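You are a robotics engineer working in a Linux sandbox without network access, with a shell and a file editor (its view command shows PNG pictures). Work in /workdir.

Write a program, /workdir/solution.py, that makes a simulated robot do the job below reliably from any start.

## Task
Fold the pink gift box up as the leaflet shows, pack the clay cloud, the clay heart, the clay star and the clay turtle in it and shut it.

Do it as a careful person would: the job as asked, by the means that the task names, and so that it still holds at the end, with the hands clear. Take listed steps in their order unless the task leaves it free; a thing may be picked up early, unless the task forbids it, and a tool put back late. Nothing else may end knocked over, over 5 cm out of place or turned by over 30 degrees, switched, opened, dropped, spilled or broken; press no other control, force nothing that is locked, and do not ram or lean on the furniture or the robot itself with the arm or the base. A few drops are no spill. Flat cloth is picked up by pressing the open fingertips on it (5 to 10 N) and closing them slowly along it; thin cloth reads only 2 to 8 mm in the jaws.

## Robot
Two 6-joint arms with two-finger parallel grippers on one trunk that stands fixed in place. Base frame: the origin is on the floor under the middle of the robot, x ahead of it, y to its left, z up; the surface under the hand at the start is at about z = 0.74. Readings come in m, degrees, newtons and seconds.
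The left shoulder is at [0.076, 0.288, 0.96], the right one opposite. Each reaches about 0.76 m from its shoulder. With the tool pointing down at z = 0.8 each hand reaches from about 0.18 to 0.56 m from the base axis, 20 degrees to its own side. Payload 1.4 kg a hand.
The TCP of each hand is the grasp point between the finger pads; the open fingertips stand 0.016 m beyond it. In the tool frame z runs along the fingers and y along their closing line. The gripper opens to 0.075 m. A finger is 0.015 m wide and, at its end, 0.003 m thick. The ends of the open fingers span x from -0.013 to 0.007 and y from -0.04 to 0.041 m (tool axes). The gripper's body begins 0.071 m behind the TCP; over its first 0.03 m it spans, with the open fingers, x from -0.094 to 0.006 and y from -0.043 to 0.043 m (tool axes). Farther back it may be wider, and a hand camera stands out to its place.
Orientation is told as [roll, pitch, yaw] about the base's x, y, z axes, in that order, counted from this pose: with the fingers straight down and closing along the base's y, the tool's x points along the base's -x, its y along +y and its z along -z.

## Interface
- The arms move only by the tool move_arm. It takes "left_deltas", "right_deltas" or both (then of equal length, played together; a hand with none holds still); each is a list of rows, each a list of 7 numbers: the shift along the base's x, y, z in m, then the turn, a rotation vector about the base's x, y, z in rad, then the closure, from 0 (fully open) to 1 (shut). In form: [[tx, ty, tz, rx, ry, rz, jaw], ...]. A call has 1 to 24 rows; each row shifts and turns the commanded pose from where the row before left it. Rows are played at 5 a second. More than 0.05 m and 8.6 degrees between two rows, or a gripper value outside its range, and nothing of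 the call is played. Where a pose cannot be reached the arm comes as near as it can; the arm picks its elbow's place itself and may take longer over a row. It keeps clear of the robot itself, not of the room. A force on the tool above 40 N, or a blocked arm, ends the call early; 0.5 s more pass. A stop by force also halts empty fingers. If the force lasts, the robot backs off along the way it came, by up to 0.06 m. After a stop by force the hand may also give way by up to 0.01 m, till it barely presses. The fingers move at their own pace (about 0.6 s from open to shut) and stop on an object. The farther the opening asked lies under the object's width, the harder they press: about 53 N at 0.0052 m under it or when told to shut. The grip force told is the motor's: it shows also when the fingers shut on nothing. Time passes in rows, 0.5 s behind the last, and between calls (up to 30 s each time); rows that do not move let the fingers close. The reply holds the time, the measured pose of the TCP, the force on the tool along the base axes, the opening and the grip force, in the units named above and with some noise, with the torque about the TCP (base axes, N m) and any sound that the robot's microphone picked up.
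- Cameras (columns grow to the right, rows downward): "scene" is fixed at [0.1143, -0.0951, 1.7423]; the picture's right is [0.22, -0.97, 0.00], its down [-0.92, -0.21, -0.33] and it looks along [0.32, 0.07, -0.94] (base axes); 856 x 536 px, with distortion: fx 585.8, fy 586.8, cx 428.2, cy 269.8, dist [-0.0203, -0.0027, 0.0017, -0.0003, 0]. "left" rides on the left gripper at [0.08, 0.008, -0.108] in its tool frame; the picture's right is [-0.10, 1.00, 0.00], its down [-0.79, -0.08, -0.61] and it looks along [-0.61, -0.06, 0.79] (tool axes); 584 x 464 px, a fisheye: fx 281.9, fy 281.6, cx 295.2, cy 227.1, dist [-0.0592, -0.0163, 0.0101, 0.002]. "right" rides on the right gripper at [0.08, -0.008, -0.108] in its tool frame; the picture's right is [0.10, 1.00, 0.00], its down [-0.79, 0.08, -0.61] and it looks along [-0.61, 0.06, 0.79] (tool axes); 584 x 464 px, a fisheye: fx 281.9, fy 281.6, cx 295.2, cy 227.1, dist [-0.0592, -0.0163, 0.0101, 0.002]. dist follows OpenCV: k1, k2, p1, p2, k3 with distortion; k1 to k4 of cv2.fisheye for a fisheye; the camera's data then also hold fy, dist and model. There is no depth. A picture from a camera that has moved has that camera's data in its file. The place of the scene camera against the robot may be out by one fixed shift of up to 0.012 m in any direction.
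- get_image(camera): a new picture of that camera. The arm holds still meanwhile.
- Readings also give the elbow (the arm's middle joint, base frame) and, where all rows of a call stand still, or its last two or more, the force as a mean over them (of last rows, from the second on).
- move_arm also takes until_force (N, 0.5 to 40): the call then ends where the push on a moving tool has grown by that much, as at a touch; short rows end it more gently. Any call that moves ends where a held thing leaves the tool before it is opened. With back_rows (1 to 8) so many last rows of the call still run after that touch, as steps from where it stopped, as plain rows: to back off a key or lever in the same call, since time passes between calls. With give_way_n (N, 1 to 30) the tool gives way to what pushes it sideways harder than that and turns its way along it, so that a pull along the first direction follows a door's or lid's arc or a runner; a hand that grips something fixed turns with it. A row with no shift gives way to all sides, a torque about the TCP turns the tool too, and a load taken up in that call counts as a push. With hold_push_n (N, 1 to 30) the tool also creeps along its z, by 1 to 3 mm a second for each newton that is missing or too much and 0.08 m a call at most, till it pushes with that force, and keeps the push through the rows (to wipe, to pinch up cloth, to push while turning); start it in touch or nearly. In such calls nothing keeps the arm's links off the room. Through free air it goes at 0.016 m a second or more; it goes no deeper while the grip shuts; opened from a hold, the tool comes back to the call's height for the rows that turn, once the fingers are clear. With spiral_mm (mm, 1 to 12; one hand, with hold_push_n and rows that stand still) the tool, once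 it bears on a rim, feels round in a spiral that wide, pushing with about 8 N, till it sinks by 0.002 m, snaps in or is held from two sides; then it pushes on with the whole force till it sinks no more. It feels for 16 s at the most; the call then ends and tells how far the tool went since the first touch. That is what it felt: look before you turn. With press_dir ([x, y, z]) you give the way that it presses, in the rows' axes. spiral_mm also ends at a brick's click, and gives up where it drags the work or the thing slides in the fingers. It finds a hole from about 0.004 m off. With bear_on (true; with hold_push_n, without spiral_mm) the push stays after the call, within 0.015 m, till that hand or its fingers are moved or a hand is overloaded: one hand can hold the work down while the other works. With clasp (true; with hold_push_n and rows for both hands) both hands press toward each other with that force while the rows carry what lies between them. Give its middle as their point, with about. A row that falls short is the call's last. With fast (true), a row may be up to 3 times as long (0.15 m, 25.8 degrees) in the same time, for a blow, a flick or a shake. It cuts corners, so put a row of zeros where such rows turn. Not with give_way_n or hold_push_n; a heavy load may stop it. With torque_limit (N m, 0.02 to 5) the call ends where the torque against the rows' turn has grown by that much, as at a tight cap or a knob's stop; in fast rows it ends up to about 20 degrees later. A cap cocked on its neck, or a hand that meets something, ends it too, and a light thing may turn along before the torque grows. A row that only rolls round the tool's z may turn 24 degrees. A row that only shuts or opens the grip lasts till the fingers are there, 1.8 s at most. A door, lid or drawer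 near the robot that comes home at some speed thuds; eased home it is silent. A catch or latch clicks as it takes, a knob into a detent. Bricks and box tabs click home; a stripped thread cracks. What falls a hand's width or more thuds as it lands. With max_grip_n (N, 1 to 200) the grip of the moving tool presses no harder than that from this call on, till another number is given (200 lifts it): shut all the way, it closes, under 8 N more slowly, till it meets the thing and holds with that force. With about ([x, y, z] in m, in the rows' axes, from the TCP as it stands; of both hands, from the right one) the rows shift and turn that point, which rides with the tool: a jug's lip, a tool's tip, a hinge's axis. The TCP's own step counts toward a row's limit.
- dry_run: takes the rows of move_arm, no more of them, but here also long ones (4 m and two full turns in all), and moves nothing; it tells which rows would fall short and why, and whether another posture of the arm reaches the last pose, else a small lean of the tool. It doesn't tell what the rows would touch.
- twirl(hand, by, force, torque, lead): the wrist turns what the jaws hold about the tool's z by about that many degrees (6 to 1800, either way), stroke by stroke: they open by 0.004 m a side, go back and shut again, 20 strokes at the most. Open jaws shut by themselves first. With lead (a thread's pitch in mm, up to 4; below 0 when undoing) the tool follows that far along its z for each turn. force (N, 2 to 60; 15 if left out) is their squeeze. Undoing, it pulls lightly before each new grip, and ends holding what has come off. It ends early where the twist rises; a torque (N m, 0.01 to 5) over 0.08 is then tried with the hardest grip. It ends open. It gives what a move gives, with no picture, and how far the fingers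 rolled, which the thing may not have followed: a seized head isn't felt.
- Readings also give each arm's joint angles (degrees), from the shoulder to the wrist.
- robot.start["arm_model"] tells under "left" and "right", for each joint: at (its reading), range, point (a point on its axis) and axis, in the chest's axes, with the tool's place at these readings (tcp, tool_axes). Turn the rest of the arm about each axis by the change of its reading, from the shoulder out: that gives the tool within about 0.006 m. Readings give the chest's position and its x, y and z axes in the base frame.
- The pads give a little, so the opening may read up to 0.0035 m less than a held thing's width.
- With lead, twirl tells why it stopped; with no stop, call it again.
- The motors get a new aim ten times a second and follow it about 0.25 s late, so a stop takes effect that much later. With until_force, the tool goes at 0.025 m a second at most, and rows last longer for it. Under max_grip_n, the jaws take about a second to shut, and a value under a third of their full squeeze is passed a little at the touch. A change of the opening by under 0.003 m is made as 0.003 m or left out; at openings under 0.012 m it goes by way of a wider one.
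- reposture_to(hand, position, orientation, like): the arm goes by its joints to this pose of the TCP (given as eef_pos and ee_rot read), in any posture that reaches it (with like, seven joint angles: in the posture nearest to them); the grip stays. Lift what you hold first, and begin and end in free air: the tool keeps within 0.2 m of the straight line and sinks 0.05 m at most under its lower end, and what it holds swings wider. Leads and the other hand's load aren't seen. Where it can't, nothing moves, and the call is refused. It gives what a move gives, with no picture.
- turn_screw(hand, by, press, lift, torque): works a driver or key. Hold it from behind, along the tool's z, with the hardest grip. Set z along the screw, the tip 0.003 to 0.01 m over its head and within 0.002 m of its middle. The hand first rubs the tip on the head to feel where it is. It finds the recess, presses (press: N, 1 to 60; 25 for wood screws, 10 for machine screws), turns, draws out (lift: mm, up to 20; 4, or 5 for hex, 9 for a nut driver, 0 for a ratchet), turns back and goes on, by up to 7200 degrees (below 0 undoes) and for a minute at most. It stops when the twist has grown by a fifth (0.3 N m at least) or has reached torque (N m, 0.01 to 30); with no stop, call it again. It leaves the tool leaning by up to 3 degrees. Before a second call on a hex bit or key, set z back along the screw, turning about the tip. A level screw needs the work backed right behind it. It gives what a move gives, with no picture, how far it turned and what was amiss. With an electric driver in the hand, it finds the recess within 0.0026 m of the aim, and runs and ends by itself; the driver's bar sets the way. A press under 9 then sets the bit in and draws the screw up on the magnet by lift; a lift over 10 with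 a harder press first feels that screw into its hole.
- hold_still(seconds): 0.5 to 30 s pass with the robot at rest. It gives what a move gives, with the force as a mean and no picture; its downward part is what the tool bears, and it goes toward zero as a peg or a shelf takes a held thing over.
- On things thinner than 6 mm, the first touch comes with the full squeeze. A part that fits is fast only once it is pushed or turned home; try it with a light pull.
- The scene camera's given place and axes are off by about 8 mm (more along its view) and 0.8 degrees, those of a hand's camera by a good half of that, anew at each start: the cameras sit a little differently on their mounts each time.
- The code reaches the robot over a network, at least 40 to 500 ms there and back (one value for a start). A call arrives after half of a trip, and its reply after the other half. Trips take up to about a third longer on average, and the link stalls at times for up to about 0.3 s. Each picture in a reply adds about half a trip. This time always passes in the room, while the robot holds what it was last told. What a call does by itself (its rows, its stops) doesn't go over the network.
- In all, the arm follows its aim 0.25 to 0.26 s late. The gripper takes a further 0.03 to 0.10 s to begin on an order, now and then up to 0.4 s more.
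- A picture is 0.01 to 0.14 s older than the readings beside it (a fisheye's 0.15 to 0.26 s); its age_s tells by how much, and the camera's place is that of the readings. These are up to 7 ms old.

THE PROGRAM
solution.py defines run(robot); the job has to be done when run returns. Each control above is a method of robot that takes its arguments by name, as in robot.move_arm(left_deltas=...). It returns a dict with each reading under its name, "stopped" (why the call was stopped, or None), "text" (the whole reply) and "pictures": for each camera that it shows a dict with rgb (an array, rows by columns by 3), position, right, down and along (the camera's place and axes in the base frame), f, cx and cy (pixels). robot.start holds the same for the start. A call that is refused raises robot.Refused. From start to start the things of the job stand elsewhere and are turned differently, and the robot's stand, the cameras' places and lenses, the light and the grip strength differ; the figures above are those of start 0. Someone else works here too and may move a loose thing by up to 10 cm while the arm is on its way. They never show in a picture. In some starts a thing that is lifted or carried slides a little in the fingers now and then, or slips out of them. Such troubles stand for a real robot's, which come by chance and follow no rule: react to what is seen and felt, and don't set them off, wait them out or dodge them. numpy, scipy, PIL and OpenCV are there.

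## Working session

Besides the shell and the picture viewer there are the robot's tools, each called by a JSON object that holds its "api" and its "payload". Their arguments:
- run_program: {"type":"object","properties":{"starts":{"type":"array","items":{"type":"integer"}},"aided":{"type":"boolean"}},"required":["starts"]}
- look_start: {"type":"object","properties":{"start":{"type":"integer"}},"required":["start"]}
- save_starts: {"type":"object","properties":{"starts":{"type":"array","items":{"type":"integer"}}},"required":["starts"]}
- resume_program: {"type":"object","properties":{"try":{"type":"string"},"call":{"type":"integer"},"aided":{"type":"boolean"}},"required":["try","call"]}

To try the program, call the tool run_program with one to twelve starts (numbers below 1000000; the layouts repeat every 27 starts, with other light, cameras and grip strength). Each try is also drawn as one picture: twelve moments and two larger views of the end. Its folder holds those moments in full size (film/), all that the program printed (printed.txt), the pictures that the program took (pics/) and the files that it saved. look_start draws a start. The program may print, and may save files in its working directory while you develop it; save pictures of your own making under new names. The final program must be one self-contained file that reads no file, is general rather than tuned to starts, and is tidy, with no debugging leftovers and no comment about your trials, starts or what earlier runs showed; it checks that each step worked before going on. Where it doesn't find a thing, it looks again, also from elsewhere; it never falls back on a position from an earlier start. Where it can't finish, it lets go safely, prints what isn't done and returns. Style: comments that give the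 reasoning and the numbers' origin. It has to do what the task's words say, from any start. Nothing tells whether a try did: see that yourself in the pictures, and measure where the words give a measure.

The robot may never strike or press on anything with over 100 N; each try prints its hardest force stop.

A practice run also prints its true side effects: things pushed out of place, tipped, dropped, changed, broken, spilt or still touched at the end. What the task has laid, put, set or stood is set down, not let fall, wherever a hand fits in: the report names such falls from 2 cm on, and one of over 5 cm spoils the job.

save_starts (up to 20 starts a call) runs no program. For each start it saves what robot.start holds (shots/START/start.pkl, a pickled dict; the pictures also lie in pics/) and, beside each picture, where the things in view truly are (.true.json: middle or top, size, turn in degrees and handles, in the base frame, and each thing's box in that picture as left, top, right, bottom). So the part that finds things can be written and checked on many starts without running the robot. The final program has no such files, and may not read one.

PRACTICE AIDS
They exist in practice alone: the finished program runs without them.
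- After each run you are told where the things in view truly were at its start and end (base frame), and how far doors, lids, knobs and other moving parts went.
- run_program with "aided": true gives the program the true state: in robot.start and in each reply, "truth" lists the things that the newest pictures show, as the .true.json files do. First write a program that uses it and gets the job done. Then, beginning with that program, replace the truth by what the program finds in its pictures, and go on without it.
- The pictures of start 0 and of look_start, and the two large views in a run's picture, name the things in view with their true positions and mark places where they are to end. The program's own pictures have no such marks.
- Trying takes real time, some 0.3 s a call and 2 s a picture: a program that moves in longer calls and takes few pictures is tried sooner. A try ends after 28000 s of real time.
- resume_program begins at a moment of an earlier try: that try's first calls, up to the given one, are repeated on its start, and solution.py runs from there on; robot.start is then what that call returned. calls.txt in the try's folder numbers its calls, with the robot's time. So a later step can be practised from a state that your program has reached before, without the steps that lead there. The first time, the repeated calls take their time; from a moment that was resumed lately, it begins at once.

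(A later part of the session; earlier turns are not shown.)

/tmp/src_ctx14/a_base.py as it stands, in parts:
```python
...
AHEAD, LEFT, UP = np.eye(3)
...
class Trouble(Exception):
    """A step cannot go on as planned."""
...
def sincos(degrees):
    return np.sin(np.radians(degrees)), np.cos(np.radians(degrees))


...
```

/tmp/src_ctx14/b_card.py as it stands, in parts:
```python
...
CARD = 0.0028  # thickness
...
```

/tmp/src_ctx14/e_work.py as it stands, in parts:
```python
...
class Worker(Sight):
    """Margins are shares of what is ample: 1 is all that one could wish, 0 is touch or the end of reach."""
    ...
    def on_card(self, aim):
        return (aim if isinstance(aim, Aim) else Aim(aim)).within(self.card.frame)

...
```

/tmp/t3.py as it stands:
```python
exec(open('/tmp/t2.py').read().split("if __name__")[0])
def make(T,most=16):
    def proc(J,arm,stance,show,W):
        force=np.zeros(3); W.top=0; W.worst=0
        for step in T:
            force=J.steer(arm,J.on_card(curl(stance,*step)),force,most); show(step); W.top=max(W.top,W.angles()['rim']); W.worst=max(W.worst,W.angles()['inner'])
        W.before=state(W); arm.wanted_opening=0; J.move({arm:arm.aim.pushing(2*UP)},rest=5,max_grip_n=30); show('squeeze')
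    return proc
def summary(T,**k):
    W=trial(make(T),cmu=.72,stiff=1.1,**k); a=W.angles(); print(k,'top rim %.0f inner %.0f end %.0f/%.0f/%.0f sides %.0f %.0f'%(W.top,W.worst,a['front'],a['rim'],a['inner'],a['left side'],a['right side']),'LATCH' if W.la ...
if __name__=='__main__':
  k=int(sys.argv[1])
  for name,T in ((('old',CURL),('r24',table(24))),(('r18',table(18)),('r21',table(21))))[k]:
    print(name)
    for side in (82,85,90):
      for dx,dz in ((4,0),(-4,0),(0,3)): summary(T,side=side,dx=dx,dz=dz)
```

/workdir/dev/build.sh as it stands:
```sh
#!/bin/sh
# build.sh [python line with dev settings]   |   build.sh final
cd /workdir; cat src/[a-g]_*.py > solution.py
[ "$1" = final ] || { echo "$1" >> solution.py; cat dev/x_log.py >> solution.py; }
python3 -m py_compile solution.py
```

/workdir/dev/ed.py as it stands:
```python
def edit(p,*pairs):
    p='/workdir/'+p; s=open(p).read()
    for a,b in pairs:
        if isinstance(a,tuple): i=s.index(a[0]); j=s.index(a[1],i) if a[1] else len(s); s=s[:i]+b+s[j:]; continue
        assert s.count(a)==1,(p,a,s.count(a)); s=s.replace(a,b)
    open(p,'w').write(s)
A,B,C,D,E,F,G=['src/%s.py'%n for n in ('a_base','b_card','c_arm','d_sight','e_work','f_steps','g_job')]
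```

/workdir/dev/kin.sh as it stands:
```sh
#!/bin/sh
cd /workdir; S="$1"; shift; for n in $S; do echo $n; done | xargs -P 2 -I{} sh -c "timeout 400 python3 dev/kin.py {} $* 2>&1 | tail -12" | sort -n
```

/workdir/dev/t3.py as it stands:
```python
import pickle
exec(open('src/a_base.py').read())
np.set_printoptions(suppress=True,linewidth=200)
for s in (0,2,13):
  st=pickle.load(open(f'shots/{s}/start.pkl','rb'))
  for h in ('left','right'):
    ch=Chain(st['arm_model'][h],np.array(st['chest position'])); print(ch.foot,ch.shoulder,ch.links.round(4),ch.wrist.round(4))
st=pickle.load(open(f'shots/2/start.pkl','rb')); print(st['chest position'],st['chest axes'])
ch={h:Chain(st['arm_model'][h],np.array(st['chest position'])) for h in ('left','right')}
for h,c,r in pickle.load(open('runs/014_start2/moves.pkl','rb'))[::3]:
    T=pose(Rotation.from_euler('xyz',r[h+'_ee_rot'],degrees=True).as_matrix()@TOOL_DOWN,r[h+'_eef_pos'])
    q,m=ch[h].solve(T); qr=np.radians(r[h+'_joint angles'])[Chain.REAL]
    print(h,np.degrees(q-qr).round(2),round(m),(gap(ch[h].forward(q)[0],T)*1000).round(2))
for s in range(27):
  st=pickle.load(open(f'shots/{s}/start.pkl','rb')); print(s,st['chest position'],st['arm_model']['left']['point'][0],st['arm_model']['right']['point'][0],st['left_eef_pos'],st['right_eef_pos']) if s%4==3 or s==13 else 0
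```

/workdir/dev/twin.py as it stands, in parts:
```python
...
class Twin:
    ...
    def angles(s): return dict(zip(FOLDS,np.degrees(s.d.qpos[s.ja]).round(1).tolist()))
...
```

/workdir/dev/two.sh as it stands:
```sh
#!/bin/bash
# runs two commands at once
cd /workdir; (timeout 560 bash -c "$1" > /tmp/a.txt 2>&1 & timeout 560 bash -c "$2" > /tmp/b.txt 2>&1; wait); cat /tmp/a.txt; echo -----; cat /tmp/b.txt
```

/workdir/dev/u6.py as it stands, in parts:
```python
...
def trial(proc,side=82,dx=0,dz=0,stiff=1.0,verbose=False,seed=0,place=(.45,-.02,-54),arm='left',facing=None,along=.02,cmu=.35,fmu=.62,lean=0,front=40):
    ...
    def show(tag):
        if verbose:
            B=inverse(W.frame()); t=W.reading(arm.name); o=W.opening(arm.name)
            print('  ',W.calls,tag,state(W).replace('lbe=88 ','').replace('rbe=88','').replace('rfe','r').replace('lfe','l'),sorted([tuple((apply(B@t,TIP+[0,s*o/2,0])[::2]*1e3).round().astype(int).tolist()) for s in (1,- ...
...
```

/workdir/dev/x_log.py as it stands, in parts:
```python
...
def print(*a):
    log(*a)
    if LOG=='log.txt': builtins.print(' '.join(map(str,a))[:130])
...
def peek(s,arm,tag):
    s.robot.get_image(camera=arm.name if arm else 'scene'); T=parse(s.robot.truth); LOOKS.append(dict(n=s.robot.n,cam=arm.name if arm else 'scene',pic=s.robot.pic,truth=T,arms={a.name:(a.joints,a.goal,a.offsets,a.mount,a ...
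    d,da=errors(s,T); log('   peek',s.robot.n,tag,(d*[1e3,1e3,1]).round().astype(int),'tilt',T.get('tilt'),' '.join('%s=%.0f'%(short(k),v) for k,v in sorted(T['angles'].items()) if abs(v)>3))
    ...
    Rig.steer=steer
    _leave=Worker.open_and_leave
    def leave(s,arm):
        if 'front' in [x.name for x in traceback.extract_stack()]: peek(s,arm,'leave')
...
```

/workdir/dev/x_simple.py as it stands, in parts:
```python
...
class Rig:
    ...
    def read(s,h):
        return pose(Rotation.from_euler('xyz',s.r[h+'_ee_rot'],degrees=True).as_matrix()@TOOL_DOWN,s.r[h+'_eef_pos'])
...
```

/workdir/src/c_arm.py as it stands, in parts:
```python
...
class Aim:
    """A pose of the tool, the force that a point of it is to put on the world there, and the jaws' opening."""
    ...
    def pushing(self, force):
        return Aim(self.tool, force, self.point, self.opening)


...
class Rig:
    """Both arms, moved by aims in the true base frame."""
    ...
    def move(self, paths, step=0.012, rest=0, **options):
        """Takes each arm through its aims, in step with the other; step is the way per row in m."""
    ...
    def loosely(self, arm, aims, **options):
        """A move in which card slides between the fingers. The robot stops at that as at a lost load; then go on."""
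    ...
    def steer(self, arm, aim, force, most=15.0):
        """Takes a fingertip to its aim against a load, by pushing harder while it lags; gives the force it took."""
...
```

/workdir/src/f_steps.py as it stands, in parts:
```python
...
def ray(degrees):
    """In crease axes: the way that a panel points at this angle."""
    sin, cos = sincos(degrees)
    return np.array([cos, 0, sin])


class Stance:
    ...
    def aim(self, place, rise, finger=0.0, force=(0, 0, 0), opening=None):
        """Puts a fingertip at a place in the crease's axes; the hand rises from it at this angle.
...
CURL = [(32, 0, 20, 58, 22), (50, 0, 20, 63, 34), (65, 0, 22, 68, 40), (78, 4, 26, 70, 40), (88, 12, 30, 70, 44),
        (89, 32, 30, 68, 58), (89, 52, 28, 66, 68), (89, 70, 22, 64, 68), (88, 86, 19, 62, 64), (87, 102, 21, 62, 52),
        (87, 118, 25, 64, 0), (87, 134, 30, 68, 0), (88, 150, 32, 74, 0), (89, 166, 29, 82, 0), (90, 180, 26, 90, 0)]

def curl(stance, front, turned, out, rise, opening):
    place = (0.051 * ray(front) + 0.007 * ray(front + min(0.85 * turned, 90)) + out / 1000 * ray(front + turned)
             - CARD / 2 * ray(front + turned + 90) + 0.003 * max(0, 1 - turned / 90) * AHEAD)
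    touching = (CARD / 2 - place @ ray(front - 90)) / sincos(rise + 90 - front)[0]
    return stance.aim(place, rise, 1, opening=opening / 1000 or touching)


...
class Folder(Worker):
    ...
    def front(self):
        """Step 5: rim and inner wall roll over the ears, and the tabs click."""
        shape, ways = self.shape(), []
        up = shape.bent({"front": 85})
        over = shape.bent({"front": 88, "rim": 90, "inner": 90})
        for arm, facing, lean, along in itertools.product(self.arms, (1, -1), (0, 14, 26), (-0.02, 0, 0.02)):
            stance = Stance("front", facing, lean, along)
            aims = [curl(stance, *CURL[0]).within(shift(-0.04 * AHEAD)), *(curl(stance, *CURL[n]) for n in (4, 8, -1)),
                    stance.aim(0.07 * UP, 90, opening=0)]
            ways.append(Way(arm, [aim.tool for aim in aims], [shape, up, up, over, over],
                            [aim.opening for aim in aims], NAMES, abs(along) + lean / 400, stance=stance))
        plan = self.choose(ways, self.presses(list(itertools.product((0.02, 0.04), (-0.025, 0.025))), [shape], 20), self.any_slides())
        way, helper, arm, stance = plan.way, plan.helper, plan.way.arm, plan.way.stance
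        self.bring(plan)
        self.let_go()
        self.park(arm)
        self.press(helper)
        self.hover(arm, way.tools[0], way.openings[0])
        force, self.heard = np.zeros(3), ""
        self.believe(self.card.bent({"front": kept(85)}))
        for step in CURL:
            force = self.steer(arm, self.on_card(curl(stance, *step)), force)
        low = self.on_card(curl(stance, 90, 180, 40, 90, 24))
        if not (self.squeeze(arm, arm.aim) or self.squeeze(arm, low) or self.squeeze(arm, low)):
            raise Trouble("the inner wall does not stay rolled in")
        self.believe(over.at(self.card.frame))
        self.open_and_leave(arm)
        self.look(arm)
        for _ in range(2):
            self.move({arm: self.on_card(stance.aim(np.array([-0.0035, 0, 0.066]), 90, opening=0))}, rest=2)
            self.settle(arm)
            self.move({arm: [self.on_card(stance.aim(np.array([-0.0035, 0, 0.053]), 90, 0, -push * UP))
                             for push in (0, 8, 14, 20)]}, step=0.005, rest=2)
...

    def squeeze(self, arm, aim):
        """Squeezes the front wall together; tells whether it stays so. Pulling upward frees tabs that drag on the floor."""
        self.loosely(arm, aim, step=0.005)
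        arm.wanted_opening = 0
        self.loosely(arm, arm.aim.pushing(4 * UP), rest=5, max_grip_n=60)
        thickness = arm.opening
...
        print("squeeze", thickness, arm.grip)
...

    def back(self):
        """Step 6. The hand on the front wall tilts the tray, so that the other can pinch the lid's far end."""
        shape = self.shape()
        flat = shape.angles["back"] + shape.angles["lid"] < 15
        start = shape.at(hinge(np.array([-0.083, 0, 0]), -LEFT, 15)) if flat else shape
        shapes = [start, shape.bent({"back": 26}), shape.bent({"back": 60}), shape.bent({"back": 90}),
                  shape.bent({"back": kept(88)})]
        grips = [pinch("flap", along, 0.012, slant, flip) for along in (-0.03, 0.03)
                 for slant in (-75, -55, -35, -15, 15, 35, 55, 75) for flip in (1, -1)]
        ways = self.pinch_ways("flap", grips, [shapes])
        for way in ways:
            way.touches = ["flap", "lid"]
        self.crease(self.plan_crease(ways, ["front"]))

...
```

```bash
cd /workdir; sed -n 1,100p dev/twin.py | cut -c1-330
```

```text
"""My own rough physics model of the cell, for planning and logic tests only."""
import os; os.environ.setdefault('OMP_NUM_THREADS','1')
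import pickle, json, mujoco
for _f in ('src/a_base.py','src/b_card.py'): exec(open('/workdir/'+_f).read())
GAINS=np.array([80,80,80,10,10,10.]); LAG=np.radians([0.3,0.55,0.55,0.4,0.42,0.38])
TRUE={'front':'front wall','rim':'wall top','inner':'inner wall','back':'back wall','flap':'lid flap','left wing':'left lid wing','right wing':'right lid wing'}
FIG={'cloud':((.053,.031),(150,185,225)),'heart':((.038,.038),(200,35,45)),'star':((.039,.038),(225,175,30)),'turtle':((.032,.038),(40,120,50))}
LEN={'front':155,'rim':float(os.environ.get('RIM',147)),'inner':float(os.environ.get('RIM',147)),'back':155,'lid':146,'flap':134}
def fm(a): return ' '.join('%.6g'%x for x in np.ravel(a))
def quat(R): q=Rotation.from_matrix(R).as_quat(); return fm([q[3],*q[:3]])
def layout(n):
    T={}
    for c in ('scene','left','right'):
        for t in json.load(open(f'/workdir/shots/{n%27}/pics/000_{c}.true.json'))['things']: T[t['name']]=t
    return T
class Refused(Exception): pass
class Twin:
    Refused=Refused
    def __init__(s,n,box=None,angles=None,err=1.0,mu=.4,fmu=.62,cmu=.65,seed=None,figs=None,stiff=1.0,keep=.6):
        s.layout=n%27; s.rng=rng=np.random.default_rng(n if seed is None else seed); s.keep=keep
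        st=pickle.load(open(f'/workdir/shots/{n%27}/start.pkl','rb')); T=layout(n); s.st=st
        b=T['pink gift box']; box=pose(about(UP,b['yaw']+90),[*b['centre'][:2],.74]) if box is None else box
        s.H=('left','right'); s.ch={h:Chain(st['arm_model'][h],np.array(st['chest position'])) for h in s.H}
        s.off={h:rng.normal(size=6)*np.radians([.12,.12,.12,.35,.35,.35])*err for h in s.H}
        s.cmd={h:pose(Rotation.from_euler('xyz',st[h+'_ee_rot'],degrees=True).as_matrix()@TOOL_DOWN,st[h+'_eef_pos']) for h in s.H}
        s.mount={h:inverse(s.cmd[h])@View(st['pictures'][h]).frame for h in s.H}
        s.mount_true={h:s.mount[h]@pose(turn(rng.normal(size=3)*.004*min(err,1.5)),rng.normal(size=3)*.0015*min(err,1.5)) for h in s.H}
        A='';W='';X='';act=''
        for sg in (1,-1):
            A+=f'<mesh name="f{sg}" vertex="{fm([(x,sg*y,z) for z,x0,y1 in ((.016,-.009,.003),(-.06,-.085,.025)) for x in (x0,.006) for y in (0,y1)])}"/>'
        for i,h in enumerate(s.H):
            q=s.ch[h].solve(s.cmd[h])[0]+s.off[h]; tool,pts,axes=s.ch[h].forward(q); piv=[s.ch[h].foot+[0,0,.92],*pts,pts[3]]
            ct=f'contype="{2<<i}" conaffinity="{1|(4>>i)|8}"'
            for j in range(6):
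                g=f'<geom name="{h} link{j}" type="capsule" fromto="{fm(piv[j])} {fm(piv[j+1])}" size=".03" mass="0" {ct} rgba=".9 .9 .9 1"/>' if j in(1,2,3) else ''
                W+=f'<body name="{h}{j}" gravcomp="1"><inertial pos="{fm(piv[j])}" mass="{[.5,1,.8,.4,.3,.2][j]}" diaginertia=".001 .001 .001"/><joint name="{h}{j}" pos="{fm(piv[j])}" axis="{fm(axes[j])}" ref="{q[j]}" damping="{[6,6,6,1,1,.8][j]}" armature="{[.03,.03,.03,.004,.004,.004][j]}" frictionloss="{LAG[j]*GAINS[j]}" solr
                act+=f'<position joint="{h}{j}" kp="{GAINS[j]}"/>'
            W+=f'<body name="{h}" pos="{fm(tool[:3,3])}" quat="{quat(tool[:3,:3])}" gravcomp="1"><geom name="{h} body" type="box" pos="-.044 0 -.086" size=".05 .043 .015" mass=".3" {ct}/><geom name="{h} motor" type="cylinder" pos="-.044 0 -.14" size=".03 .04" mass="0" {ct}/><geom name="{h} cam" type="sphere" pos=".085 0 -.112" s
            for sg in (1,-1): W+=f'<body name="{h}f{sg}" gravcomp="1"><joint name="{h}f{sg}" type="slide" axis="0 {sg} 0" range="0 .0378" damping="60" armature=".5"/><geom name="{h} finger{sg}" type="mesh" mesh="f{sg}" mass=".05" priority="2" solimp=".998 .9996 .0005" friction="{fmu} .004 .001" condim="4" {ct}/></body>'
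            W+='</body>'*7; act+=f'<motor joint="{h}f1"/>'; X+=f'<joint joint1="{h}f1" joint2="{h}f-1" solref=".004 1" solimp=".999 .9999 .001"/>'
        def panel(name):
            nonlocal A
            p=PANELS[name]; o=p.outline[[0,1,-2,-1]] if name=='inner' else p.outline
            A+=f'<mesh name="{name}" vertex="{fm([(*v,z) for v in o for z in (0,CARD)])}"/>'; area=cv2.contourArea(o.astype('float32'))
            ct='contype="1" conaffinity="15" rgba=".8 .45 .5 1"'; lo,hi=o.min(0),o.max(0)
            g=f'<geom name="{name}" type="box" pos="{fm([*(lo+hi)/2,CARD/2])}" size="{fm([*(hi-lo)/2,CARD/2])}"' if abs(area-np.prod(hi-lo))<1e-6 else f'<geom name="{name}" type="mesh" mesh="{name}"'
            g+=f' mass="{area*.33}" friction="{cmu}" {ct}/>'
            if name=='inner': g+=''.join(f'<geom name="tab{k}" type="box" pos="-.1885 {k*.0415} .0014" size=".0012 .016 .0014" mass="0" friction="{cmu}" {ct}/>' for k in (1,-1))
            j=f'<joint name="{name}" pos="{fm(p.crease)}" axis="{fm(p.axis)}" damping="{.004 if "ear" not in name else .0015}" armature="1e-4" range="-1.6 3.08" frictionloss=".002"/>' if p.parent else '<joint name="box" type="free" armature="2e-5"/>'
            at='' if p.parent else f'pos="{fm(box[:3,3])}" quat="{quat(box[:3,:3])}"'
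            return f'<body name="{name}" {at}>{j}{g}'+''.join(panel(k) for k in NAMES if PANELS[k].parent==name)+'</body>'
        W+=panel('floor')
        for k,((a,b_),c) in FIG.items():
            t=T['clay '+k]; at=figs[k] if figs else (*t['centre'][:2],t['yaw'])
            A+=f'<mesh name="{k}" vertex="{fm([(a/2*np.cos(u)*f,b_/2*np.sin(u)*f,z) for u in np.arange(10)*np.pi/5 for z,f in ((-.009,.92),(0,1),(.009,.75))])}"/>'
            W+=f'<body name="{k}" pos="{at[0]} {at[1]} .7492" quat="{quat(about(UP,at[2]))}"><joint type="free" armature="1e-4" damping="2e-3"/><geom name="{k}" type="mesh" mesh="{k}" mass=".02" friction=".6" contype="8" conaffinity="15" rgba="{fm(np.array(c)/255)} 1"/></body>'
        ex=''.join(f'<exclude body1="{a}" body2="{b}"/>' for a,b in [('front','inner')]+[('floor',f'{k} {e} ear') for k in ('left','right') for e in ('front','back')])
        s.m=m=mujoco.MjModel.from_xml_string(f'<mujoco><compiler angle="radian" boundmass="1e-5" boundinertia="1e-9"/><option timestep=".002" integrator="implicitfast" cone="elliptic" impratio="20" noslip_iterations="2" iterations="30" tolerance="1e-7"><flag multiccd="enable"/></option><default><geom solref=".005 1" solimp=".98 
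        s.d=d=mujoco.MjData(m)
        s.qa={h:np.array([m.joint(f'{h}{j}').qposadr[0] for j in range(6)]) for h in s.H}; s.va={h:np.array([m.joint(f'{h}{j}').dofadr[0] for j in range(6)]) for h in s.H}; s.fa={h:m.joint(h+'f1').qposadr[0] for h in s.H}
        for h in s.H: d.qpos[s.fa[h]]=d.qpos[m.joint(h+'f-1').qposadr[0]]=.0375
        s.jid=np.array([m.joint(k).id for k in FOLDS]); s.ja=m.jnt_qposadr[s.jid]
        s.M=np.array([.24*stiff*LEN.get(k,158 if 'side' in k else 140 if 'wing' in k else 52)/158 for k in FOLDS])
        s.p=np.zeros(len(FOLDS)); s.deep=s.p.copy(); s.latched=False; s.heard=[]
        for k,a in (angles or {}).items():
            i=FOLDS.index(k); a,rest=a if isinstance(a,tuple) else (a,a); d.qpos[s.ja[i]]=np.radians(a); s.p[i]=rest; s.deep[i]=rest
        s.target={h:d.qpos[s.qa[h]].copy() for h in s.H}; s.filt={h:s.target[h].copy() for h in s.H}
        s.jaw={h:.075 for h in s.H}; s.jf=dict(s.jaw); s.grip={h:53. for h in s.H}; s.hits={}; s.last={}; s.film=[]; s.calls=0; s.peak=0
        s.run(.3); s.start=s.reply()|{'arm_model':st['arm_model'],'chest position':st['chest position'],'pictures':st['pictures'],'truth':s.truth()}; s.render=False
    def angles(s): return dict(zip(FOLDS,np.degrees(s.d.qpos[s.ja]).round(1).tolist()))
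    def frame(s,name='floor'): b=s.d.body(name); return pose(b.xmat.reshape(3,3),b.xpos)
    def run(s,t):
        m,d=s.m,s.d
        for _ in range(int(round(t/.01))):
            for i,h in enumerate(s.H):
                s.filt[h]+=(s.target[h]-s.filt[h])*.1; d.ctrl[7*i:7*i+6]=s.filt[h]
                s.jf[h]+=np.clip(s.jaw[h]-(.005 if s.jaw[h]<1e-4 else 0)-s.jf[h],-.0012,.0012)
                d.ctrl[7*i+6]=2*np.clip((s.jf[h]-2*d.qpos[s.fa[h]])*6000,-s.grip[h],53)
            q=np.degrees(d.qpos[s.ja]); s.deep=np.maximum(s.deep,abs(s.p)); w=13+.52*s.deep; s.p+=(np.clip(s.p,q-w,q+w)-s.p)*.005/1.52; s.p=np.clip(s.p,q-w*1.3,q+w*1.3); k=s.M/np.radians(w); p=s.p.copy()
            if not s.latched and q[0]>84 and abs(q[1]+q[2]-180)<7 and q[1]>80:
                s.latched=True; s.heard.append('click, click'); 
                for g in ('tab1','tab-1'): m.geom(g).contype=m.geom(g).conaffinity=0
            if s.latched: p[:3]=90.5,89,91; k[:3]=8,2,2
            m.qpos_spring[s.ja]=np.radians(p); m.jnt_stiffness[s.jid]=k; mujoco.mj_step(m,d,5)
    def contacts(s,least=.3,table=False):
        out={}; f=np.zeros(6)
        for i in range(s.d.ncon):
            mujoco.mj_contactForce(s.m,s.d,i,f); k=tuple(s.m.geom(g).name for g in s.d.contact[i].geom)
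            out[k]=out.get(k,0)+f[0]
        return {'|'.join(k):round(float(v),1) for k,v in out.items() if v>least and (table or 'table' not in k or 'finger' in k[1])}
    def joints(s,h): return s.d.qpos[s.qa[h]]-s.off[h]
    def reading(s,h): return s.ch[h].forward(s.joints(h))[0]
    def force(s,h):
        q=s.d.qpos[s.qa[h]]; tcp=s.ch[h].forward(q)[0][:3,3]; J=s.ch[h].jacobian(q,tcp).T; ax=s.ch[h].forward(q)[2]
        return -np.linalg.lstsq(np.vstack([J,ax.T]).T,-s.d.qfrc_constraint[s.va[h]],rcond=1e-3)[0][:3]
    def opening(s,h):
        o=2*s.d.qpos[s.fa[h]]; held=sum(v for c,v in s.contacts(1).items() if h+' finger' in c and c.count('finger')==1 and 'table' not in c)>2
        return round(max(o,.0023 if held else 0),4)
    def reply(s,stopped=None):
        r={'stopped':stopped,'clock':s.d.time,'text':'','pictures':{}}
```

```bash
cd /workdir && sed -i 's/pos="-.1885 {k\*.0415} .0014" size=".0012 .016 .0014"/pos="-.1893 {k*.0415} .0014" size=".0016 .016 .0014"/' dev/twin.py && cat > /tmp/t8.py <<'EOF'
exec(open('/tmp/t3.py').read().split("\nif __name__")[0])
def cur(stance, front, turned, out, rise, opening):
    place = (0.051 * ray(front) + 0.007 * ray(front + min(0.85 * turned, 90)) + out / 1000 * ray(front + turned)
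             - CARD / 2 * ray(front + turned + 90) + 0.003 * max(0, 1 - turned / 90) * AHEAD)
    touching = max((CARD / 2 - place @ ray(front - 90)) / sincos(rise + 90 - front)[0], CARD/2+(0.052*ray(front)-place)@ray(rise+90))
    return stance.aim(place, rise, 1, opening=opening / 1000 or touching)
def mk(tail,sq):
    T=CURL[:11]+tail
    def proc(J,arm,stance,show,W):
        force=np.zeros(3); W.top=0; W.worst=0
        for step in T:
            force=J.steer(arm,J.on_card(cur(stance,*step)),force,15); show(step); W.top=max(W.top,W.angles()['rim']); W.worst=max(W.worst,W.angles()['inner'])
        sq(J,arm,stance,show,W); a=W.angles(); W.sq='%.0f/%.0f/%.0f op %.1f'%(a['front'],a['rim'],a['inner'],arm.opening*1e3)
        J.loosely(arm, Aim(arm.aim.tool, opening=0.02), rest=3); show('open')
    return proc
def plain(J,arm,stance,show,W):
    arm.wanted_opening=0; J.move({arm:arm.aim.pushing(4*UP)},rest=5,max_grip_n=60); show('squeeze')
def roll(rises,grip=60,z=.02):
    def f(J,arm,stance,show,W):
        J.move({arm:Aim(arm.aim.tool,opening=arm.wanted_opening)}); arm.wanted_opening=0; J.move({arm:arm.aim},rest=4,max_grip_n=grip); show('shut')
        for r in rises:
            J.move({arm:J.on_card(stance.aim(np.array([-.0035,0,z]),r,0,2*UP,opening=0))},step=.005,rest=1); show(r)
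    return f
def summ(name,proc,**k):
    W=trial(proc,cmu=.72,stiff=1.1,**k); a=W.angles(); print(name,k,'top %.0f sq %s end %.0f/%.0f/%.0f'%(W.top,getattr(W,'sq',''),a['front'],a['rim'],a['inner']),'LATCH' if W.latched else '',W.calls,flush=True)
if __name__=='__main__':
  k=int(sys.argv[1])
  if k==0: summ('now',mk(CURL[11:],plain),side=86,verbose=True)
  else: summ('roll',mk([(87,134,30,80,0),(88,150,33,98,0),(89,160,35,105,0)],roll((97,90,84,90))),side=86,verbose=True)
EOF
dev/two.sh "python /tmp/t8.py 0 | tail -9" "python /tmp/t8.py 1 | tail -12" 2>&1 | cut -c1-290
```

```text
   32 (87, 102, 21, 62, 52) front=88 rim=69 inner=19 ls=87 l=91 rs=88 r=89  [(-92, 32), (-47, 58)] [  1.1 -10.1] {'lfinger-1|inner': 9.2, 'rim|lfe': 2.1, 'rim|rfe': 0.9}
   35 (87, 118, 25, 64, 0) front=85 rim=89 inner=25 ls=90 l=90 rs=90 r=90  [(-85, 31), (-54, 46)] [  2.6 -13.5] {'front|lfinger1': 6.4, 'lfinger-1|inner': 12.4, 'inner|lfe': 7.1, 'inner|rfe': 6.7}
   36 (87, 134, 30, 68, 0) front=88 rim=94 inner=37 ls=90 l=89 rs=90 r=90  [(-84, 22), (-53, 35)] [  3.3 -14.5] {'front|lfinger1': 4.3, 'lfinger-1|inner': 10.7, 'rim|lfe': 1.8, 'rim|rfe': 3.9, 'inner|lfe': 4.0, 'inner|rfe': 8.9}
   39 (88, 150, 32, 74, 0) front=88 rim=94 inner=55 ls=90 l=89 rs=90 r=89  [(-83, 17), (-57, 24)] [  2.4 -12.9] {'front|lfinger1': 6.4, 'lfinger-1|inner': 8.3, 'rim|lfe': 2.9, 'rim|rfe': 2.8, 'inner|lfe': 3.5, 'inner|rfe': 3.5}
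   42 (89, 166, 29, 82, 0) front=89 rim=93 inner=71 ls=90 l=89 rs=90 r=89  [(-83, 15), (-64, 18)] [-0.2 -6.8] {'front|lfinger1': 13.8, 'lfinger-1|inner': 17.9, 'floor|tab1': 6.8, 'floor|tab-1': 6.8, 'front|lfe': 1.0, 'front|rfe': 0.9, 'rim|lfe': 2.8, 'rim|rfe': 2.8, 'inner|lfe': 1.5, 'inne
   45 (90, 180, 26, 90, 0) front=90 rim=79 inner=95 ls=89 l=89 rs=89 r=89  [(-83, 21), (-70, 21)] [-2.7  0.2] {'front|lfinger1': 19.4, 'lfinger-1|inner': 21.2, 'floor|tab1': 6.8, 'floor|tab-1': 6.8}
   46 squeeze front=89 rim=76 inner=104 ls=89 l=89 rs=89 r=89  [(-84, 21), (-74, 21)] [-0.  4.] {'front|lfinger1': 53.3, 'lfinger-1|inner': 52.7, 'floor|tab1': 5.6, 'floor|tab-1': 5.6, 'front|lfe': 0.9, 'front|rfe': 0.9, 'inner|lfe': 3.3, 'tab1|lfe': 1.2, 'inner|rfe': 3.3, 'tab-1|rfe': 1.2
   47 open front=89 rim=77 inner=100 ls=89 l=89 rs=89 r=89  [(-88, 23), (-68, 23)] [0. 0.] {'floor|tab1': 3.9, 'floor|tab-1': 3.9, 'inner|lfe': 3.7, 'inner|rfe': 3.7}
now {'side': 86, 'verbose': True} top 94 sq 89/76/104 op 9.4 end 89/77/100  47
-----
   32 (87, 102, 21, 62, 52) front=88 rim=69 inner=19 ls=87 l=91 rs=88 r=89  [(-92, 32), (-47, 58)] [  1.1 -10.1] {'lfinger-1|inner': 9.2, 'rim|lfe': 2.1, 'rim|rfe': 0.9}
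   35 (87, 118, 25, 64, 0) front=85 rim=89 inner=25 ls=90 l=90 rs=90 r=90  [(-85, 31), (-54, 46)] [  2.6 -13.5] {'front|lfinger1': 6.4, 'lfinger-1|inner': 12.4, 'inner|lfe': 7.1, 'inner|rfe': 6.7}
   36 (87, 134, 30, 80, 0) front=88 rim=94 inner=38 ls=90 l=90 rs=90 r=89  [(-84, 28), (-52, 34)] [  3.3 -14.5] {'front|lfinger1': 5.2, 'lfinger-1|inner': 10.3, 'rim|lfe': 4.4, 'rim|rfe': 2.0, 'inner|lfe': 7.9, 'inner|rfe': 3.5}
   39 (88, 150, 33, 98, 0) front=89 rim=94 inner=61 ls=90 l=89 rs=90 r=89  [(-88, 27), (-59, 22)] [  3.7 -13.2] {'front|lfinger1': 15.6, 'lfinger-1|inner': 8.5, 'rim|lfe': 3.4, 'rim|rfe': 3.5}
   42 (89, 160, 35, 105, 0) front=91 rim=89 inner=73 ls=90 l=90 rs=90 r=90  [(-89, 29), (-63, 21)] [  4.4 -13.3] {'front|lfinger1': 29.4, 'lfinger-1|inner': 19.9, 'floor|tab1': 7.1, 'floor|tab-1': 7.1, 'front|lfe': 5.5, 'front|rfe': 5.5}
   44 shut front=91 rim=75 inner=106 ls=90 l=90 rs=90 r=90  [(-88, 30), (-73, 26)] [0. 0.] {'front|lfinger1': 56.9, 'lfinger-1|inner': 53.8, 'floor|tab1': 11.6, 'floor|tab-1': 11.6, 'front|lfe': 16.1, 'front|rfe': 15.9, 'inner|lfe': 6.0, 'tab1|lfe': 3.7, 'inner|rfe': 5.7, 'tab-1|rfe': 3.6}
   45 97 front=91 rim=75 inner=106 ls=90 l=90 rs=90 r=90  [(-85, 27), (-73, 26)] [-0.  2.] {'front|lfinger1': 56.8, 'lfinger-1|inner': 51.4, 'floor|tab1': 10.8, 'floor|tab-1': 10.8, 'front|lfe': 15.0, 'front|rfe': 14.5, 'inner|lfe': 5.4, 'tab1|lfe': 3.3, 'inner|rfe': 4.5, 'tab-1|rfe': 3.1}
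   46 90 front=89 rim=76 inner=105 ls=89 l=90 rs=89 r=89  [(-83, 26), (-74, 26)] [0. 2.] {'front|lfinger1': 54.2, 'lfinger-1|inner': 54.8, 'floor|tab1': 1.8, 'floor|tab-1': 1.8, 'inner|lfe': 1.0, 'inner|rfe': 0.9}
   47 84 front=88 rim=78 inner=98 ls=89 l=89 rs=89 r=89  [(-84, 26), (-72, 27)] [0. 2.] {'front|lfinger1': 52.4, 'lfinger-1|inner': 56.9, 'floor|tab1': 3.0, 'floor|tab-1': 3.0, 'front|lfe': 1.2, 'front|rfe': 1.2, 'inner|lfe': 14.9, 'inner|rfe': 15.0}
   48 90 front=90 rim=76 inner=105 ls=89 l=89 rs=89 r=89  [(-83, 27), (-74, 27)] [0. 2.] {'front|lfinger1': 54.0, 'lfinger-1|inner': 48.9, 'floor|tab1': 3.2, 'floor|tab-1': 3.2}
   49 open front=89 rim=77 inner=100 ls=89 l=89 rs=89 r=89  [(-88, 22), (-68, 22)] [0. 0.] {'floor|tab1': 3.4, 'floor|tab-1': 3.4, 'inner|lfe': 3.5, 'inner|rfe': 3.5}
roll {'side': 86, 'verbose': True} top 94 sq 90/76/105 op 9.4 end 89/77/100  49
```

```bash
cd /workdir && python - <<'EOF'
exec(open('dev/ed.py').read())
edit(F,("(87, 118, 25, 64, 0), (87, 134, 30, 68, 0), (88, 150, 32, 74, 0), (89, 166, 29, 82, 0), (90, 180, 26, 90, 0)]","(87, 118, 25, 64, 0), (87, 134, 30, 70, 0)]"),
("""                    stance.aim(0.07 * UP, 90, opening=0)]""","""                    stance.aim(0.004 * UP, 90, opening=0.009)]"""),
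("[shape, up, up, over, over]","[shape, up, up, up, over]"),
(("        low = self.on_card(curl(","            raise Trouble(\"the inner wall does not"),"""        if not any(self.squeeze(arm, stance, rise) for rise in (90, 102, 102)):
"""),
(("    def squeeze(self","    def back(self"),'''    def squeeze(self, arm, stance, rise):
        """Squeezes the front wall together; tells whether it stays so.

        The tabs have to ride over the floor, and friction locks them unless the finger is at the inner wall's very foot.
        A hand that turns upright as it squeezes also lifts that wall.
        """
        foot = np.array([-0.026, 0, 0.003])
        opening = 0.029 + 0.05 * sincos(rise - 90)[0]
        self.loosely(arm, [self.on_card(stance.aim(foot, rise, 1, -down * UP, opening)) for down in (9, 0)], step=0.005)
        arm.wanted_opening = 0
        self.loosely(arm, arm.aim, rest=4, max_grip_n=60)
        self.loosely(arm, self.on_card(stance.aim(np.array([-0.0035, 0, 0.004]), 90, 0, 3 * UP, 0)), step=0.005, rest=2)
        thickness = arm.opening
        self.loosely(arm, Aim(arm.aim.tool, opening=0.02), rest=3)
        print("squeeze", thickness, arm.grip)
        return 0.005 < thickness < 0.011 and arm.grip < 2

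'''))
EOF
cat > /tmp/t7.py <<'EOF'
exec(open('/tmp/t3.py').read().split("\nif __name__")[0])
def make(T,most=15):
    def proc(J,arm,stance,show,W):
        force=np.zeros(3); W.top=0; W.worst=0
        for step in T:
            force=J.steer(arm,J.on_card(curl(stance,*step)),force,most); show(step); W.top=max(W.top,W.angles()['rim']); W.worst=max(W.worst,W.angles()['inner'])
        any(J.squeeze(arm, stance, rise) for rise in (90,102,102))
    return proc
k=int(sys.argv[1])
for side,dx,dz in (((85,-4,4),(85,4,4),(85,0,5),(83,6,0),(88,0,0),(88,-6,0)),((83,4,-4),(83,-4,-4),(83,0,0),(88,-5,5),(88,4,-4),(88,6,0)))[k]: summary(CURL,side=side,dx=dx,dz=dz)
EOF
dev/two.sh "python /tmp/t7.py 0" "python /tmp/t7.py 1" 2>&1 | cut -c1-260
```

```text
squeeze 0.0093 2.7420689545886794
squeeze 0.0094 2.7928145287820367
squeeze 0.0094 3.2420831017236083
{'side': 85, 'dx': -4, 'dz': 4} top rim 78 inner 27 end 88/75/90 sides 89 89  48
squeeze 0.0093 4.197240318621599
squeeze 0.0093 5.121773630212267e-07
{'side': 85, 'dx': 4, 'dz': 4} top rim 75 inner 45 end 89/76/104 sides 89 89  45
squeeze 0.0093 3.507556313295711
squeeze 0.0093 2.9102218514542866
squeeze 0.0094 2.775570503404316
{'side': 85, 'dx': 0, 'dz': 5} top rim 76 inner 35 end 88/76/91 sides 89 89  50
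squeeze 0.0084 11.370957136074674
squeeze 0.0084 11.315922189203832
squeeze 0.0078 7.864357989179248
{'side': 83, 'dx': 6, 'dz': 0} top rim 56 inner 68 end 89/38/124 sides 81 81  50
squeeze 0.0093 6.651929744558332
squeeze 0.0093 2.7544245248858763
squeeze 0.0093 2.450093431605765
{'side': 88, 'dx': 0, 'dz': 0} top rim 92 inner 46 end 88/78/90 sides 90 90  50
squeeze 0.0094 2.792955760384366
squeeze 0.0094 2.579080025437323
squeeze 0.0094 2.141556647682119
{'side': 88, 'dx': -6, 'dz': 0} top rim 87 inner 39 end 88/78/89 sides 90 90  48
-----
squeeze 0.0094 4.567242505193865
squeeze 0.0071 3.3122712434333623
squeeze 0.0088 3.128668833002203
{'side': 83, 'dx': 4, 'dz': -4} top rim 71 inner 78 end 88/64/102 sides 89 89  48
squeeze 0.0077 9.551795201518221
squeeze 0.0083 3.216491646229364
Trouble stopped in row 2 (left hand): force [-36.  48.  32.] q=[-35.  61.  63.  66.  86. -72.]
{'side': 83, 'dx': -4, 'dz': -4} top rim 54 inner 58 end 92/12/101 sides 64 62  46
squeeze 0.008 4.026056416150177
squeeze 0.0093 3.141498666981102
squeeze 0.0089 2.9568855520890476
{'side': 83, 'dx': 0, 'dz': 0} top rim 62 inner 60 end 88/63/102 sides 88 88  50
squeeze 0.0093 2.83949816838186
squeeze 0.0094 2.660668087965702
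squeeze 0.0094 2.7971084246719293
{'side': 88, 'dx': -5, 'dz': 5} top rim 88 inner 29 end 88/76/90 sides 90 90  48
squeeze 0.0093 4.791005705884747
squeeze 0.0093 0.27375693075903235
{'side': 88, 'dx': 4, 'dz': -4} top rim 88 inner 86 end 89/76/104 sides 89 90  43
squeeze 0.0093 5.081813610989569
squeeze 0.0094 3.8235524096820876
squeeze 0.0094 3.880262985922478e-07
{'side': 88, 'dx': 6, 'dz': 0} top rim 85 inner 74 end 89/76/104 sides 89 90  49
```

```bash
cd /workdir && python - <<'EOF'
s=open('dev/x_log.py').read()
s=s.replace("""    _leave=Worker.open_and_leave
""","""    _loosely=Rig.loosely
    def loosely(s,arm,*a,**k):
        _loosely(s,arm,*a,**k)
        if traceback.extract_stack()[-2].name=='squeeze': peek(s,arm,'squeeze op %.1f g %.1f'%(arm.opening*1e3,arm.grip))
    Rig.loosely=loosely
    _leave=Worker.open_and_leave
""")
open('dev/x_log.py','w').write(s)
EOF
grep -n "latched\|click" dev/kin.py | head; dev/kin.sh "5" 2>&1 | tail -3 | cut -c1-400; dev/build.sh "GUARD=True; PEEK=True; STEERPEEK=True; RESUME=[('052_start5',378)]; STOP=lambda s,r,name: len(TROUBLES)>=1"
```

```text
11:    s.heard+='click'
5 ok 75s robot 1024s puheas putuas putuas pustas pustas rafisi:1.00 rarisi:0.87 fo4ea:0.56 fo3ea:0.56 fo2ea:0.44 fo1ea:0.60 rafr:0.66 [squeeze 0.0087 0.0] rofrov:0.10 raba:0.75 belewi:0.82 beriwi:0.70 befl:0.23 pacl:1.00 pahe patu past shli:0.74
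```

```bash
cd /workdir && cat dev/kin.py | cut -c1-250; cat dev/kin.sh
```

```text
"""planner-only run: every move succeeds. kin.py LAYOUT... [stop=word] [v=1]"""
import os; os.environ['OMP_NUM_THREADS']='1'
exec(open('/workdir/dev/rl.py').read()); import json,traceback
exec(open('/workdir/dev/x_truth.py').read().split('\n')[5])
O=dict(a.split('=') for a in sys.argv[1:] if '=' in a); NS=[int(a) for a in sys.argv[1:] if '=' not in a]
def play(s,rows,options):
    s.rows+=len(next(iter(rows.values())))+4
    for a in rows:
        a.joints=a.goal.copy(); a.reading=a.chain.forward(a.joints)[0]
        a.opening=a.wanted_opening or (.035 if 0<len(s.taken)<4 else .0087 if 'front' in [f.name for f in traceback.extract_stack()] else .0023)
    s.heard+='click'
Rig.play=play
def wait(s,t): s.rows+=t*5
Rig.wait=wait
def look(s,arm,strict=True,**k): s.rows+=8; return list(s.figures)
Sight.look=look; Worker.robot_allows=lambda *a: True
def survey(s):
    T={t['name']:t for f in glob.glob(f'/workdir/shots/{N%27}/pics/*.true.json') for t in json.load(open(f))['things']}; b=T['pink gift box']
    rng=np.random.default_rng(N); j=(N>=27)*1.
    s.state[PLACE]=np.array([*b['centre'][:2],np.radians((b['yaw']+270)%360-180)])+j*rng.normal(size=3)*[.01,.01,.03]; s.card=s.card_of(s.state)
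    for a in s.arms: a.offsets=j*rng.normal(size=6)*np.radians([1.5,.8,.8,3,2,3])
    for k in FIGURES:
        t=T['clay '+k]; g=np.stack(np.meshgrid(np.linspace(-1,1,21),np.linspace(-1,1,21),0),-1).reshape(-1,3); g=g[norm(g)<=1]*[.026 if k=='cloud' else .019,.017,0]
        s.figures[k]=Figure(np.array([*t['centre'][:2],.75]),g@about(UP,t['yaw']).T,.002)
    a,b=np.array(LEAF[N%27]).reshape(2,2); d=unit(b-a); A=np.array([[d[1],-d[0]],d]); s.leaflet=A,np.array([A@a-.025,A@b+[.15,.015]])
    s.bounds(np.array([[*a,0],[*b,0]]))
Job.survey=survey
_choose=Worker.choose
def choose(s,*a,**k):
    p=_choose(s,*a,**k); s.last=p; return p
Worker.choose=choose
_next=Job.next_step
def next_step(s):
    st=_next(s)
    if s.name: OUT.append(s.name+(':%.2f'%s.last.score if s.last else '')+('@%.2f,%.2f,%.0f'%tuple(flat_place(s.card.frame)) if O.get('v') and s.last else ''))
    s.last=None; s.name=st and ''.join(w[:2] for w in st[0].split() if w not in('the',))
    return None if st and O.get('stop','#') in st[0] else st
Job.next_step=next_step
def print_(*a): OUT.append('[%s]'%' '.join(map(str,a)).split(': ')[-1])
_wd=Job.withdraw
def withdraw(s):
    if O.get('why'):
        tb=sys.exc_info()[2]; fr=[f for f,_ in traceback.walk_tb(tb)]; _p(sys.exc_info()[1],[(f.f_code.co_name,f.f_lineno) for f in fr[1:]]); globals()['FR']={f.f_code.co_name:f.f_locals for f in fr}; exec(open(O['why']).read(),globals()); sys.exit()
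    _wd(s)
Job.withdraw=withdraw
Job.look_round=lambda s: s.park(*s.arms)
_p=print
for N in NS:
    OUT=[]; t=time.time(); print=print_
    S=Job(types.SimpleNamespace(start=start('x_start%d'%N),Refused=KeyError)); S.rows=0; S.name=None
    try: left=S.work()
    except Exception: left=traceback.format_exc()[-600:]
    print=_p; print(N,'LEFT '+left if left else 'ok','%.0fs robot %.0fs'%(time.time()-t,S.rows/5),' '.join(OUT[1:]),flush=True)
#!/bin/sh
cd /workdir; S="$1"; shift; for n in $S; do echo $n; done | xargs -P 2 -I{} sh -c "timeout 400 python3 dev/kin.py {} $* 2>&1 | tail -12" | sort -n
```

```bash
cd /workdir && sed -i 's/\[shape, up, up, up, over\]/[shape, up, up, over, over]/' src/f_steps.py; dev/kin.sh "5 0" stop=back 2>&1 | tail -3 | cut -c1-400; dev/build.sh "GUARD=True; PEEK=True; STEERPEEK=True; RESUME=[('052_start5',378)]; STOP=lambda s,r,name: len(TROUBLES)>=1"
```

```text
0 ok 51s robot 636s puclas puheas putuas putuas pustas pustas rafisi:0.92 ralesi:0.87 fo4ea:0.67 fo3ea:0.65 fo2ea:0.34 fo1ea:0.48 rafr:0.55 [squeeze 0.0087 0.0] rofrov:0.96
5 ok 58s robot 596s puheas putuas putuas pustas pustas rafisi:1.00 rarisi:0.87 fo4ea:0.56 fo3ea:0.56 fo2ea:0.44 fo1ea:0.60 rafr:0.66 [squeeze 0.0087 0.0] rofrov:0.86
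```

{"api": "resume_program", "payload": {"try": "052_start5", "call": 378, "aided": true}}

```text
start 5: the program ran to its end; ended at 868 s after 103 calls; force stops 1, the hardest at 40 N; side effects: none; picture: runs/053_start5/film.png
truly, at the start (base frame, m): pink gift box middle [0.371, 0.045, 0.741], turned -103.0 degrees; clay cloud middle [0.484, 0.327, 0.749], turned 79.0 degrees; pink gift box inside top [0.373, 0.045, 0.743], turned -103.0 degrees; clay heart middle [0.391, 0.229, 0.749], turned -161.0 degrees; clay star middle [0.471, -0.209, 0.749], turned 44.0 degrees; clay turtle middle [0.549, -0.179, 0.749], turned 47.0 degrees; pink gift box right side middle [0.347, -0.054, 0.741], turned to -0.0 degrees (shut 90.0, open 0.0); pink gift box left side middle [0.394, 0.144, 0.741], turned to -0.0 degrees (shut 90.0, open 0.0); pink gift box left front ear middle [0.29, 0.169, 0.741], turned to -0.0 degrees (shut 90.0, open 0.0); pink gift box right front ear middle [0.243, -0.029, 0.741], turned to -0.0 degrees (shut 90.0, open 0.0); pink gift box right back ear middle [0.451, -0.079, 0.741], turned to 0.0 degrees (shut 90.0, open 0.0); pink gift box front wall middle [0.267, 0.07, 0.741], turned to -0.0 degrees (shut 90.0, open 0.0); pink gift box wall top middle [0.238, 0.076, 0.741], turned to -0.0 degrees (shut 90.0, open 0.0); pink gift box left back ear middle [0.498, 0.12, 0.741], turned to 0.0 degrees (shut 90.0, open 0.0); pink gift box inner wall middle [0.211, 0.083, 0.741], turned to 0.0 degrees (shut 90.0, open 0.0); pink gift box back wall middle [0.475, 0.02, 0.741], turned to -0.0 degrees (shut 90.0, open 0.0)
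truly, at the end (base frame, m): pink gift box middle [0.456, -0.05, 0.741], turned -146.0 degrees; clay cloud middle [0.484, 0.327, 0.749], turned 79.0 degrees; pink gift box inside top [0.457, -0.052, 0.743], turned -146.0 degrees; clay heart middle [0.26, 0.414, 0.749], turned -84.0 degrees; clay star middle [0.417, 0.413, 0.749], turned -78.0 degrees; clay turtle middle [0.342, 0.403, 0.749], turned 30.0 degrees; pink gift box right side middle [0.392, -0.094, 0.767], turned to 86.9 degrees (shut 90.0, open 0.0); pink gift box right lid wing middle [0.499, -0.277, 0.748], turned to 1.2 degrees (shut 90.0, open 0.0); pink gift box right back ear middle [0.459, -0.143, 0.768], turned to 89.5 degrees (shut 90.0, open 0.0); pink gift box wall top middle [0.393, 0.043, 0.785], turned to 50.4 degrees (shut 90.0, open 0.0); pink gift box inner wall middle [0.408, 0.022, 0.793], turned to 66.0 degrees (shut 90.0, open 0.0); pink gift box right front ear middle [0.371, -0.01, 0.769], turned to 85.0 degrees (shut 90.0, open 0.0); pink gift box front wall middle [0.402, 0.031, 0.762], turned to 52.2 degrees (shut 90.0, open 0.0); pink gift box back wall middle [0.516, -0.139, 0.743], turned to 3.8 degrees (shut 90.0, open 0.0); pink gift box left front ear middle [0.451, 0.043, 0.768], turned to 86.1 degrees (shut 90.0, open 0.0); pink gift box lid middle [0.573, -0.223, 0.748], turned to -1.7 degrees (shut 90.0, open 0.0)
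truly, parts that move: pink gift box right side turns from 90 (shut) to 0 (open) degrees: -0 at the start, -0 to 145.3 on the way, 86.9 at the end; pink gift box left side turns from 90 (shut) to 0 (open) degrees: -0 at the start, -0.1 to 149.4 on the way, 88.3 at the end; pink gift box left front ear turns from 90 (shut) to 0 (open) degrees: -0 at the start, -31.2 to 135.2 on the way, 86.1 at the end; pink gift box right front ear turns from 90 (shut) to 0 (open) degrees: -0 at the start, -20.1 to 141 on the way, 85 at the end; pink gift box right back ear turns from 90 (shut) to 0 (open) degrees: 0 at the start, -20.4 to 151.7 on the way, 89.5 at the end; pink gift box front wall turns from 90 (shut) to 0 (open) degrees: -0 at the start, -1.8 to 91.2 on the way, 52.2 at the end; pink gift box wall top turns from 90 (shut) to 0 (open) degrees: -0 at the start, -0.1 to 97.3 on the way, 50.4 at the end; pink gift box left back ear turns from 90 (shut) to 0 (open) degrees: 0 at the start, -31.7 to 151.5 on the way, 89.4 at the end
squeeze 0.0086 0.5
Trouble in rolling the front over: the tabs have not clicked
DEV STOP before rolling the front over
```

```bash
cd /workdir; cat runs/053_start5/log.txt | cut -c1-220 | tail -n +12 | head -120
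```

```text
   peek 411 steer [2 1 0] tilt 0 back=4 front=87 inner=3 lbe=90 lfe=89 ls=81 rbe=90 rfe=89 rs=83 rim=4
   peek 415 steer [2 1 0] tilt 0 back=4 front=91 inner=10 lbe=90 lfe=92 ls=81 rbe=90 rfe=92 rs=83 rim=13
   peek 419 steer [2 1 0] tilt 0 back=4 front=91 inner=13 lbe=90 lfe=95 ls=81 rbe=90 rfe=97 rs=83 rim=29
   peek 423 steer [2 1 0] tilt 0 back=4 front=91 inner=12 lbe=90 lfe=97 ls=81 rbe=90 rfe=95 rs=83 rim=46
   peek 427 steer [2 1 0] tilt 0 back=4 front=89 inner=12 lbe=90 lfe=96 ls=82 rbe=90 rfe=94 rs=83 rim=58
   peek 429 steer [2 1 0] tilt 0 back=4 front=84 inner=13 lbe=90 lfe=89 ls=88 rbe=90 rfe=89 rs=88 rim=84
   peek 433 steer [2 1 0] tilt 0 back=4 front=87 inner=21 lbe=90 lfe=90 ls=91 rbe=90 rfe=94 rs=92 rim=94
   peek 437 steer [2 1 0] tilt 0 back=4 front=88 inner=42 lbe=90 lfe=90 ls=91 rbe=90 rfe=90 rs=91 rim=97
   peek 439 squeeze op 29.6 g 1.4 [2 1 0] tilt 0 back=4 front=89 inner=59 lbe=90 lfe=90 ls=91 rbe=90 rfe=90 rs=91 rim=97
   peek 441 squeeze op 8.5 g 39.2 [2 2 1] tilt 0 back=4 front=90 inner=107 lbe=90 lfe=90 ls=90 rbe=90 rfe=90 rs=88 rim=73
   peek 443 squeeze op 8.6 g 40.2 [2 2 0] tilt 0 back=4 front=90 inner=109 lbe=90 lfe=90 ls=90 rbe=90 rfe=90 rs=88 rim=71
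   peek 445 squeeze op 19.7 g 0.5 [2 2 0] tilt 0 back=4 front=90 inner=109 lbe=90 lfe=90 ls=90 rbe=90 rfe=90 rs=88 rim=70
squeeze 0.0086 0.5
   peek 446 leave [2 2 0] tilt 0 back=4 front=90 inner=109 lbe=90 lfe=90 ls=90 rbe=90 rfe=90 rs=88 rim=70
   look 451 l ok 96/11 [6 2 0] rim=70+21 inner=109-19 rfe=90-5 lfe=90-10 ls=90-5
   GUARD
   refit 67/32
Trouble in rolling the front over: the tabs have not clicked
   at 463 [('front', 1770)]
   !! 466 {'stopped': 'stopped in row 1 (right hand): the force on the tool passed its limit at 40 N (the readings are from after the stop); the commanded pose is now the measured one'}
   look 473 s ok 40/0 x19 [13 -8 -1] rim=50-14 inner=66+21 front=52-10 rfe=85+5
   GUARD
   refit 42/0
   look 476 l ok 173/4 [ 3 -2  0] 
   look 480 r ok 209/1 [5 0 0] 
  state [  0.461  -0.05  -55.796] front=52 rim=51 inner=66 back=4 ls=89 lfe=86 lbe=89 rs=86 rfe=85 rbe=89
STEP 481 t=868 rolling the front over
DEV STOP before rolling the front over
```

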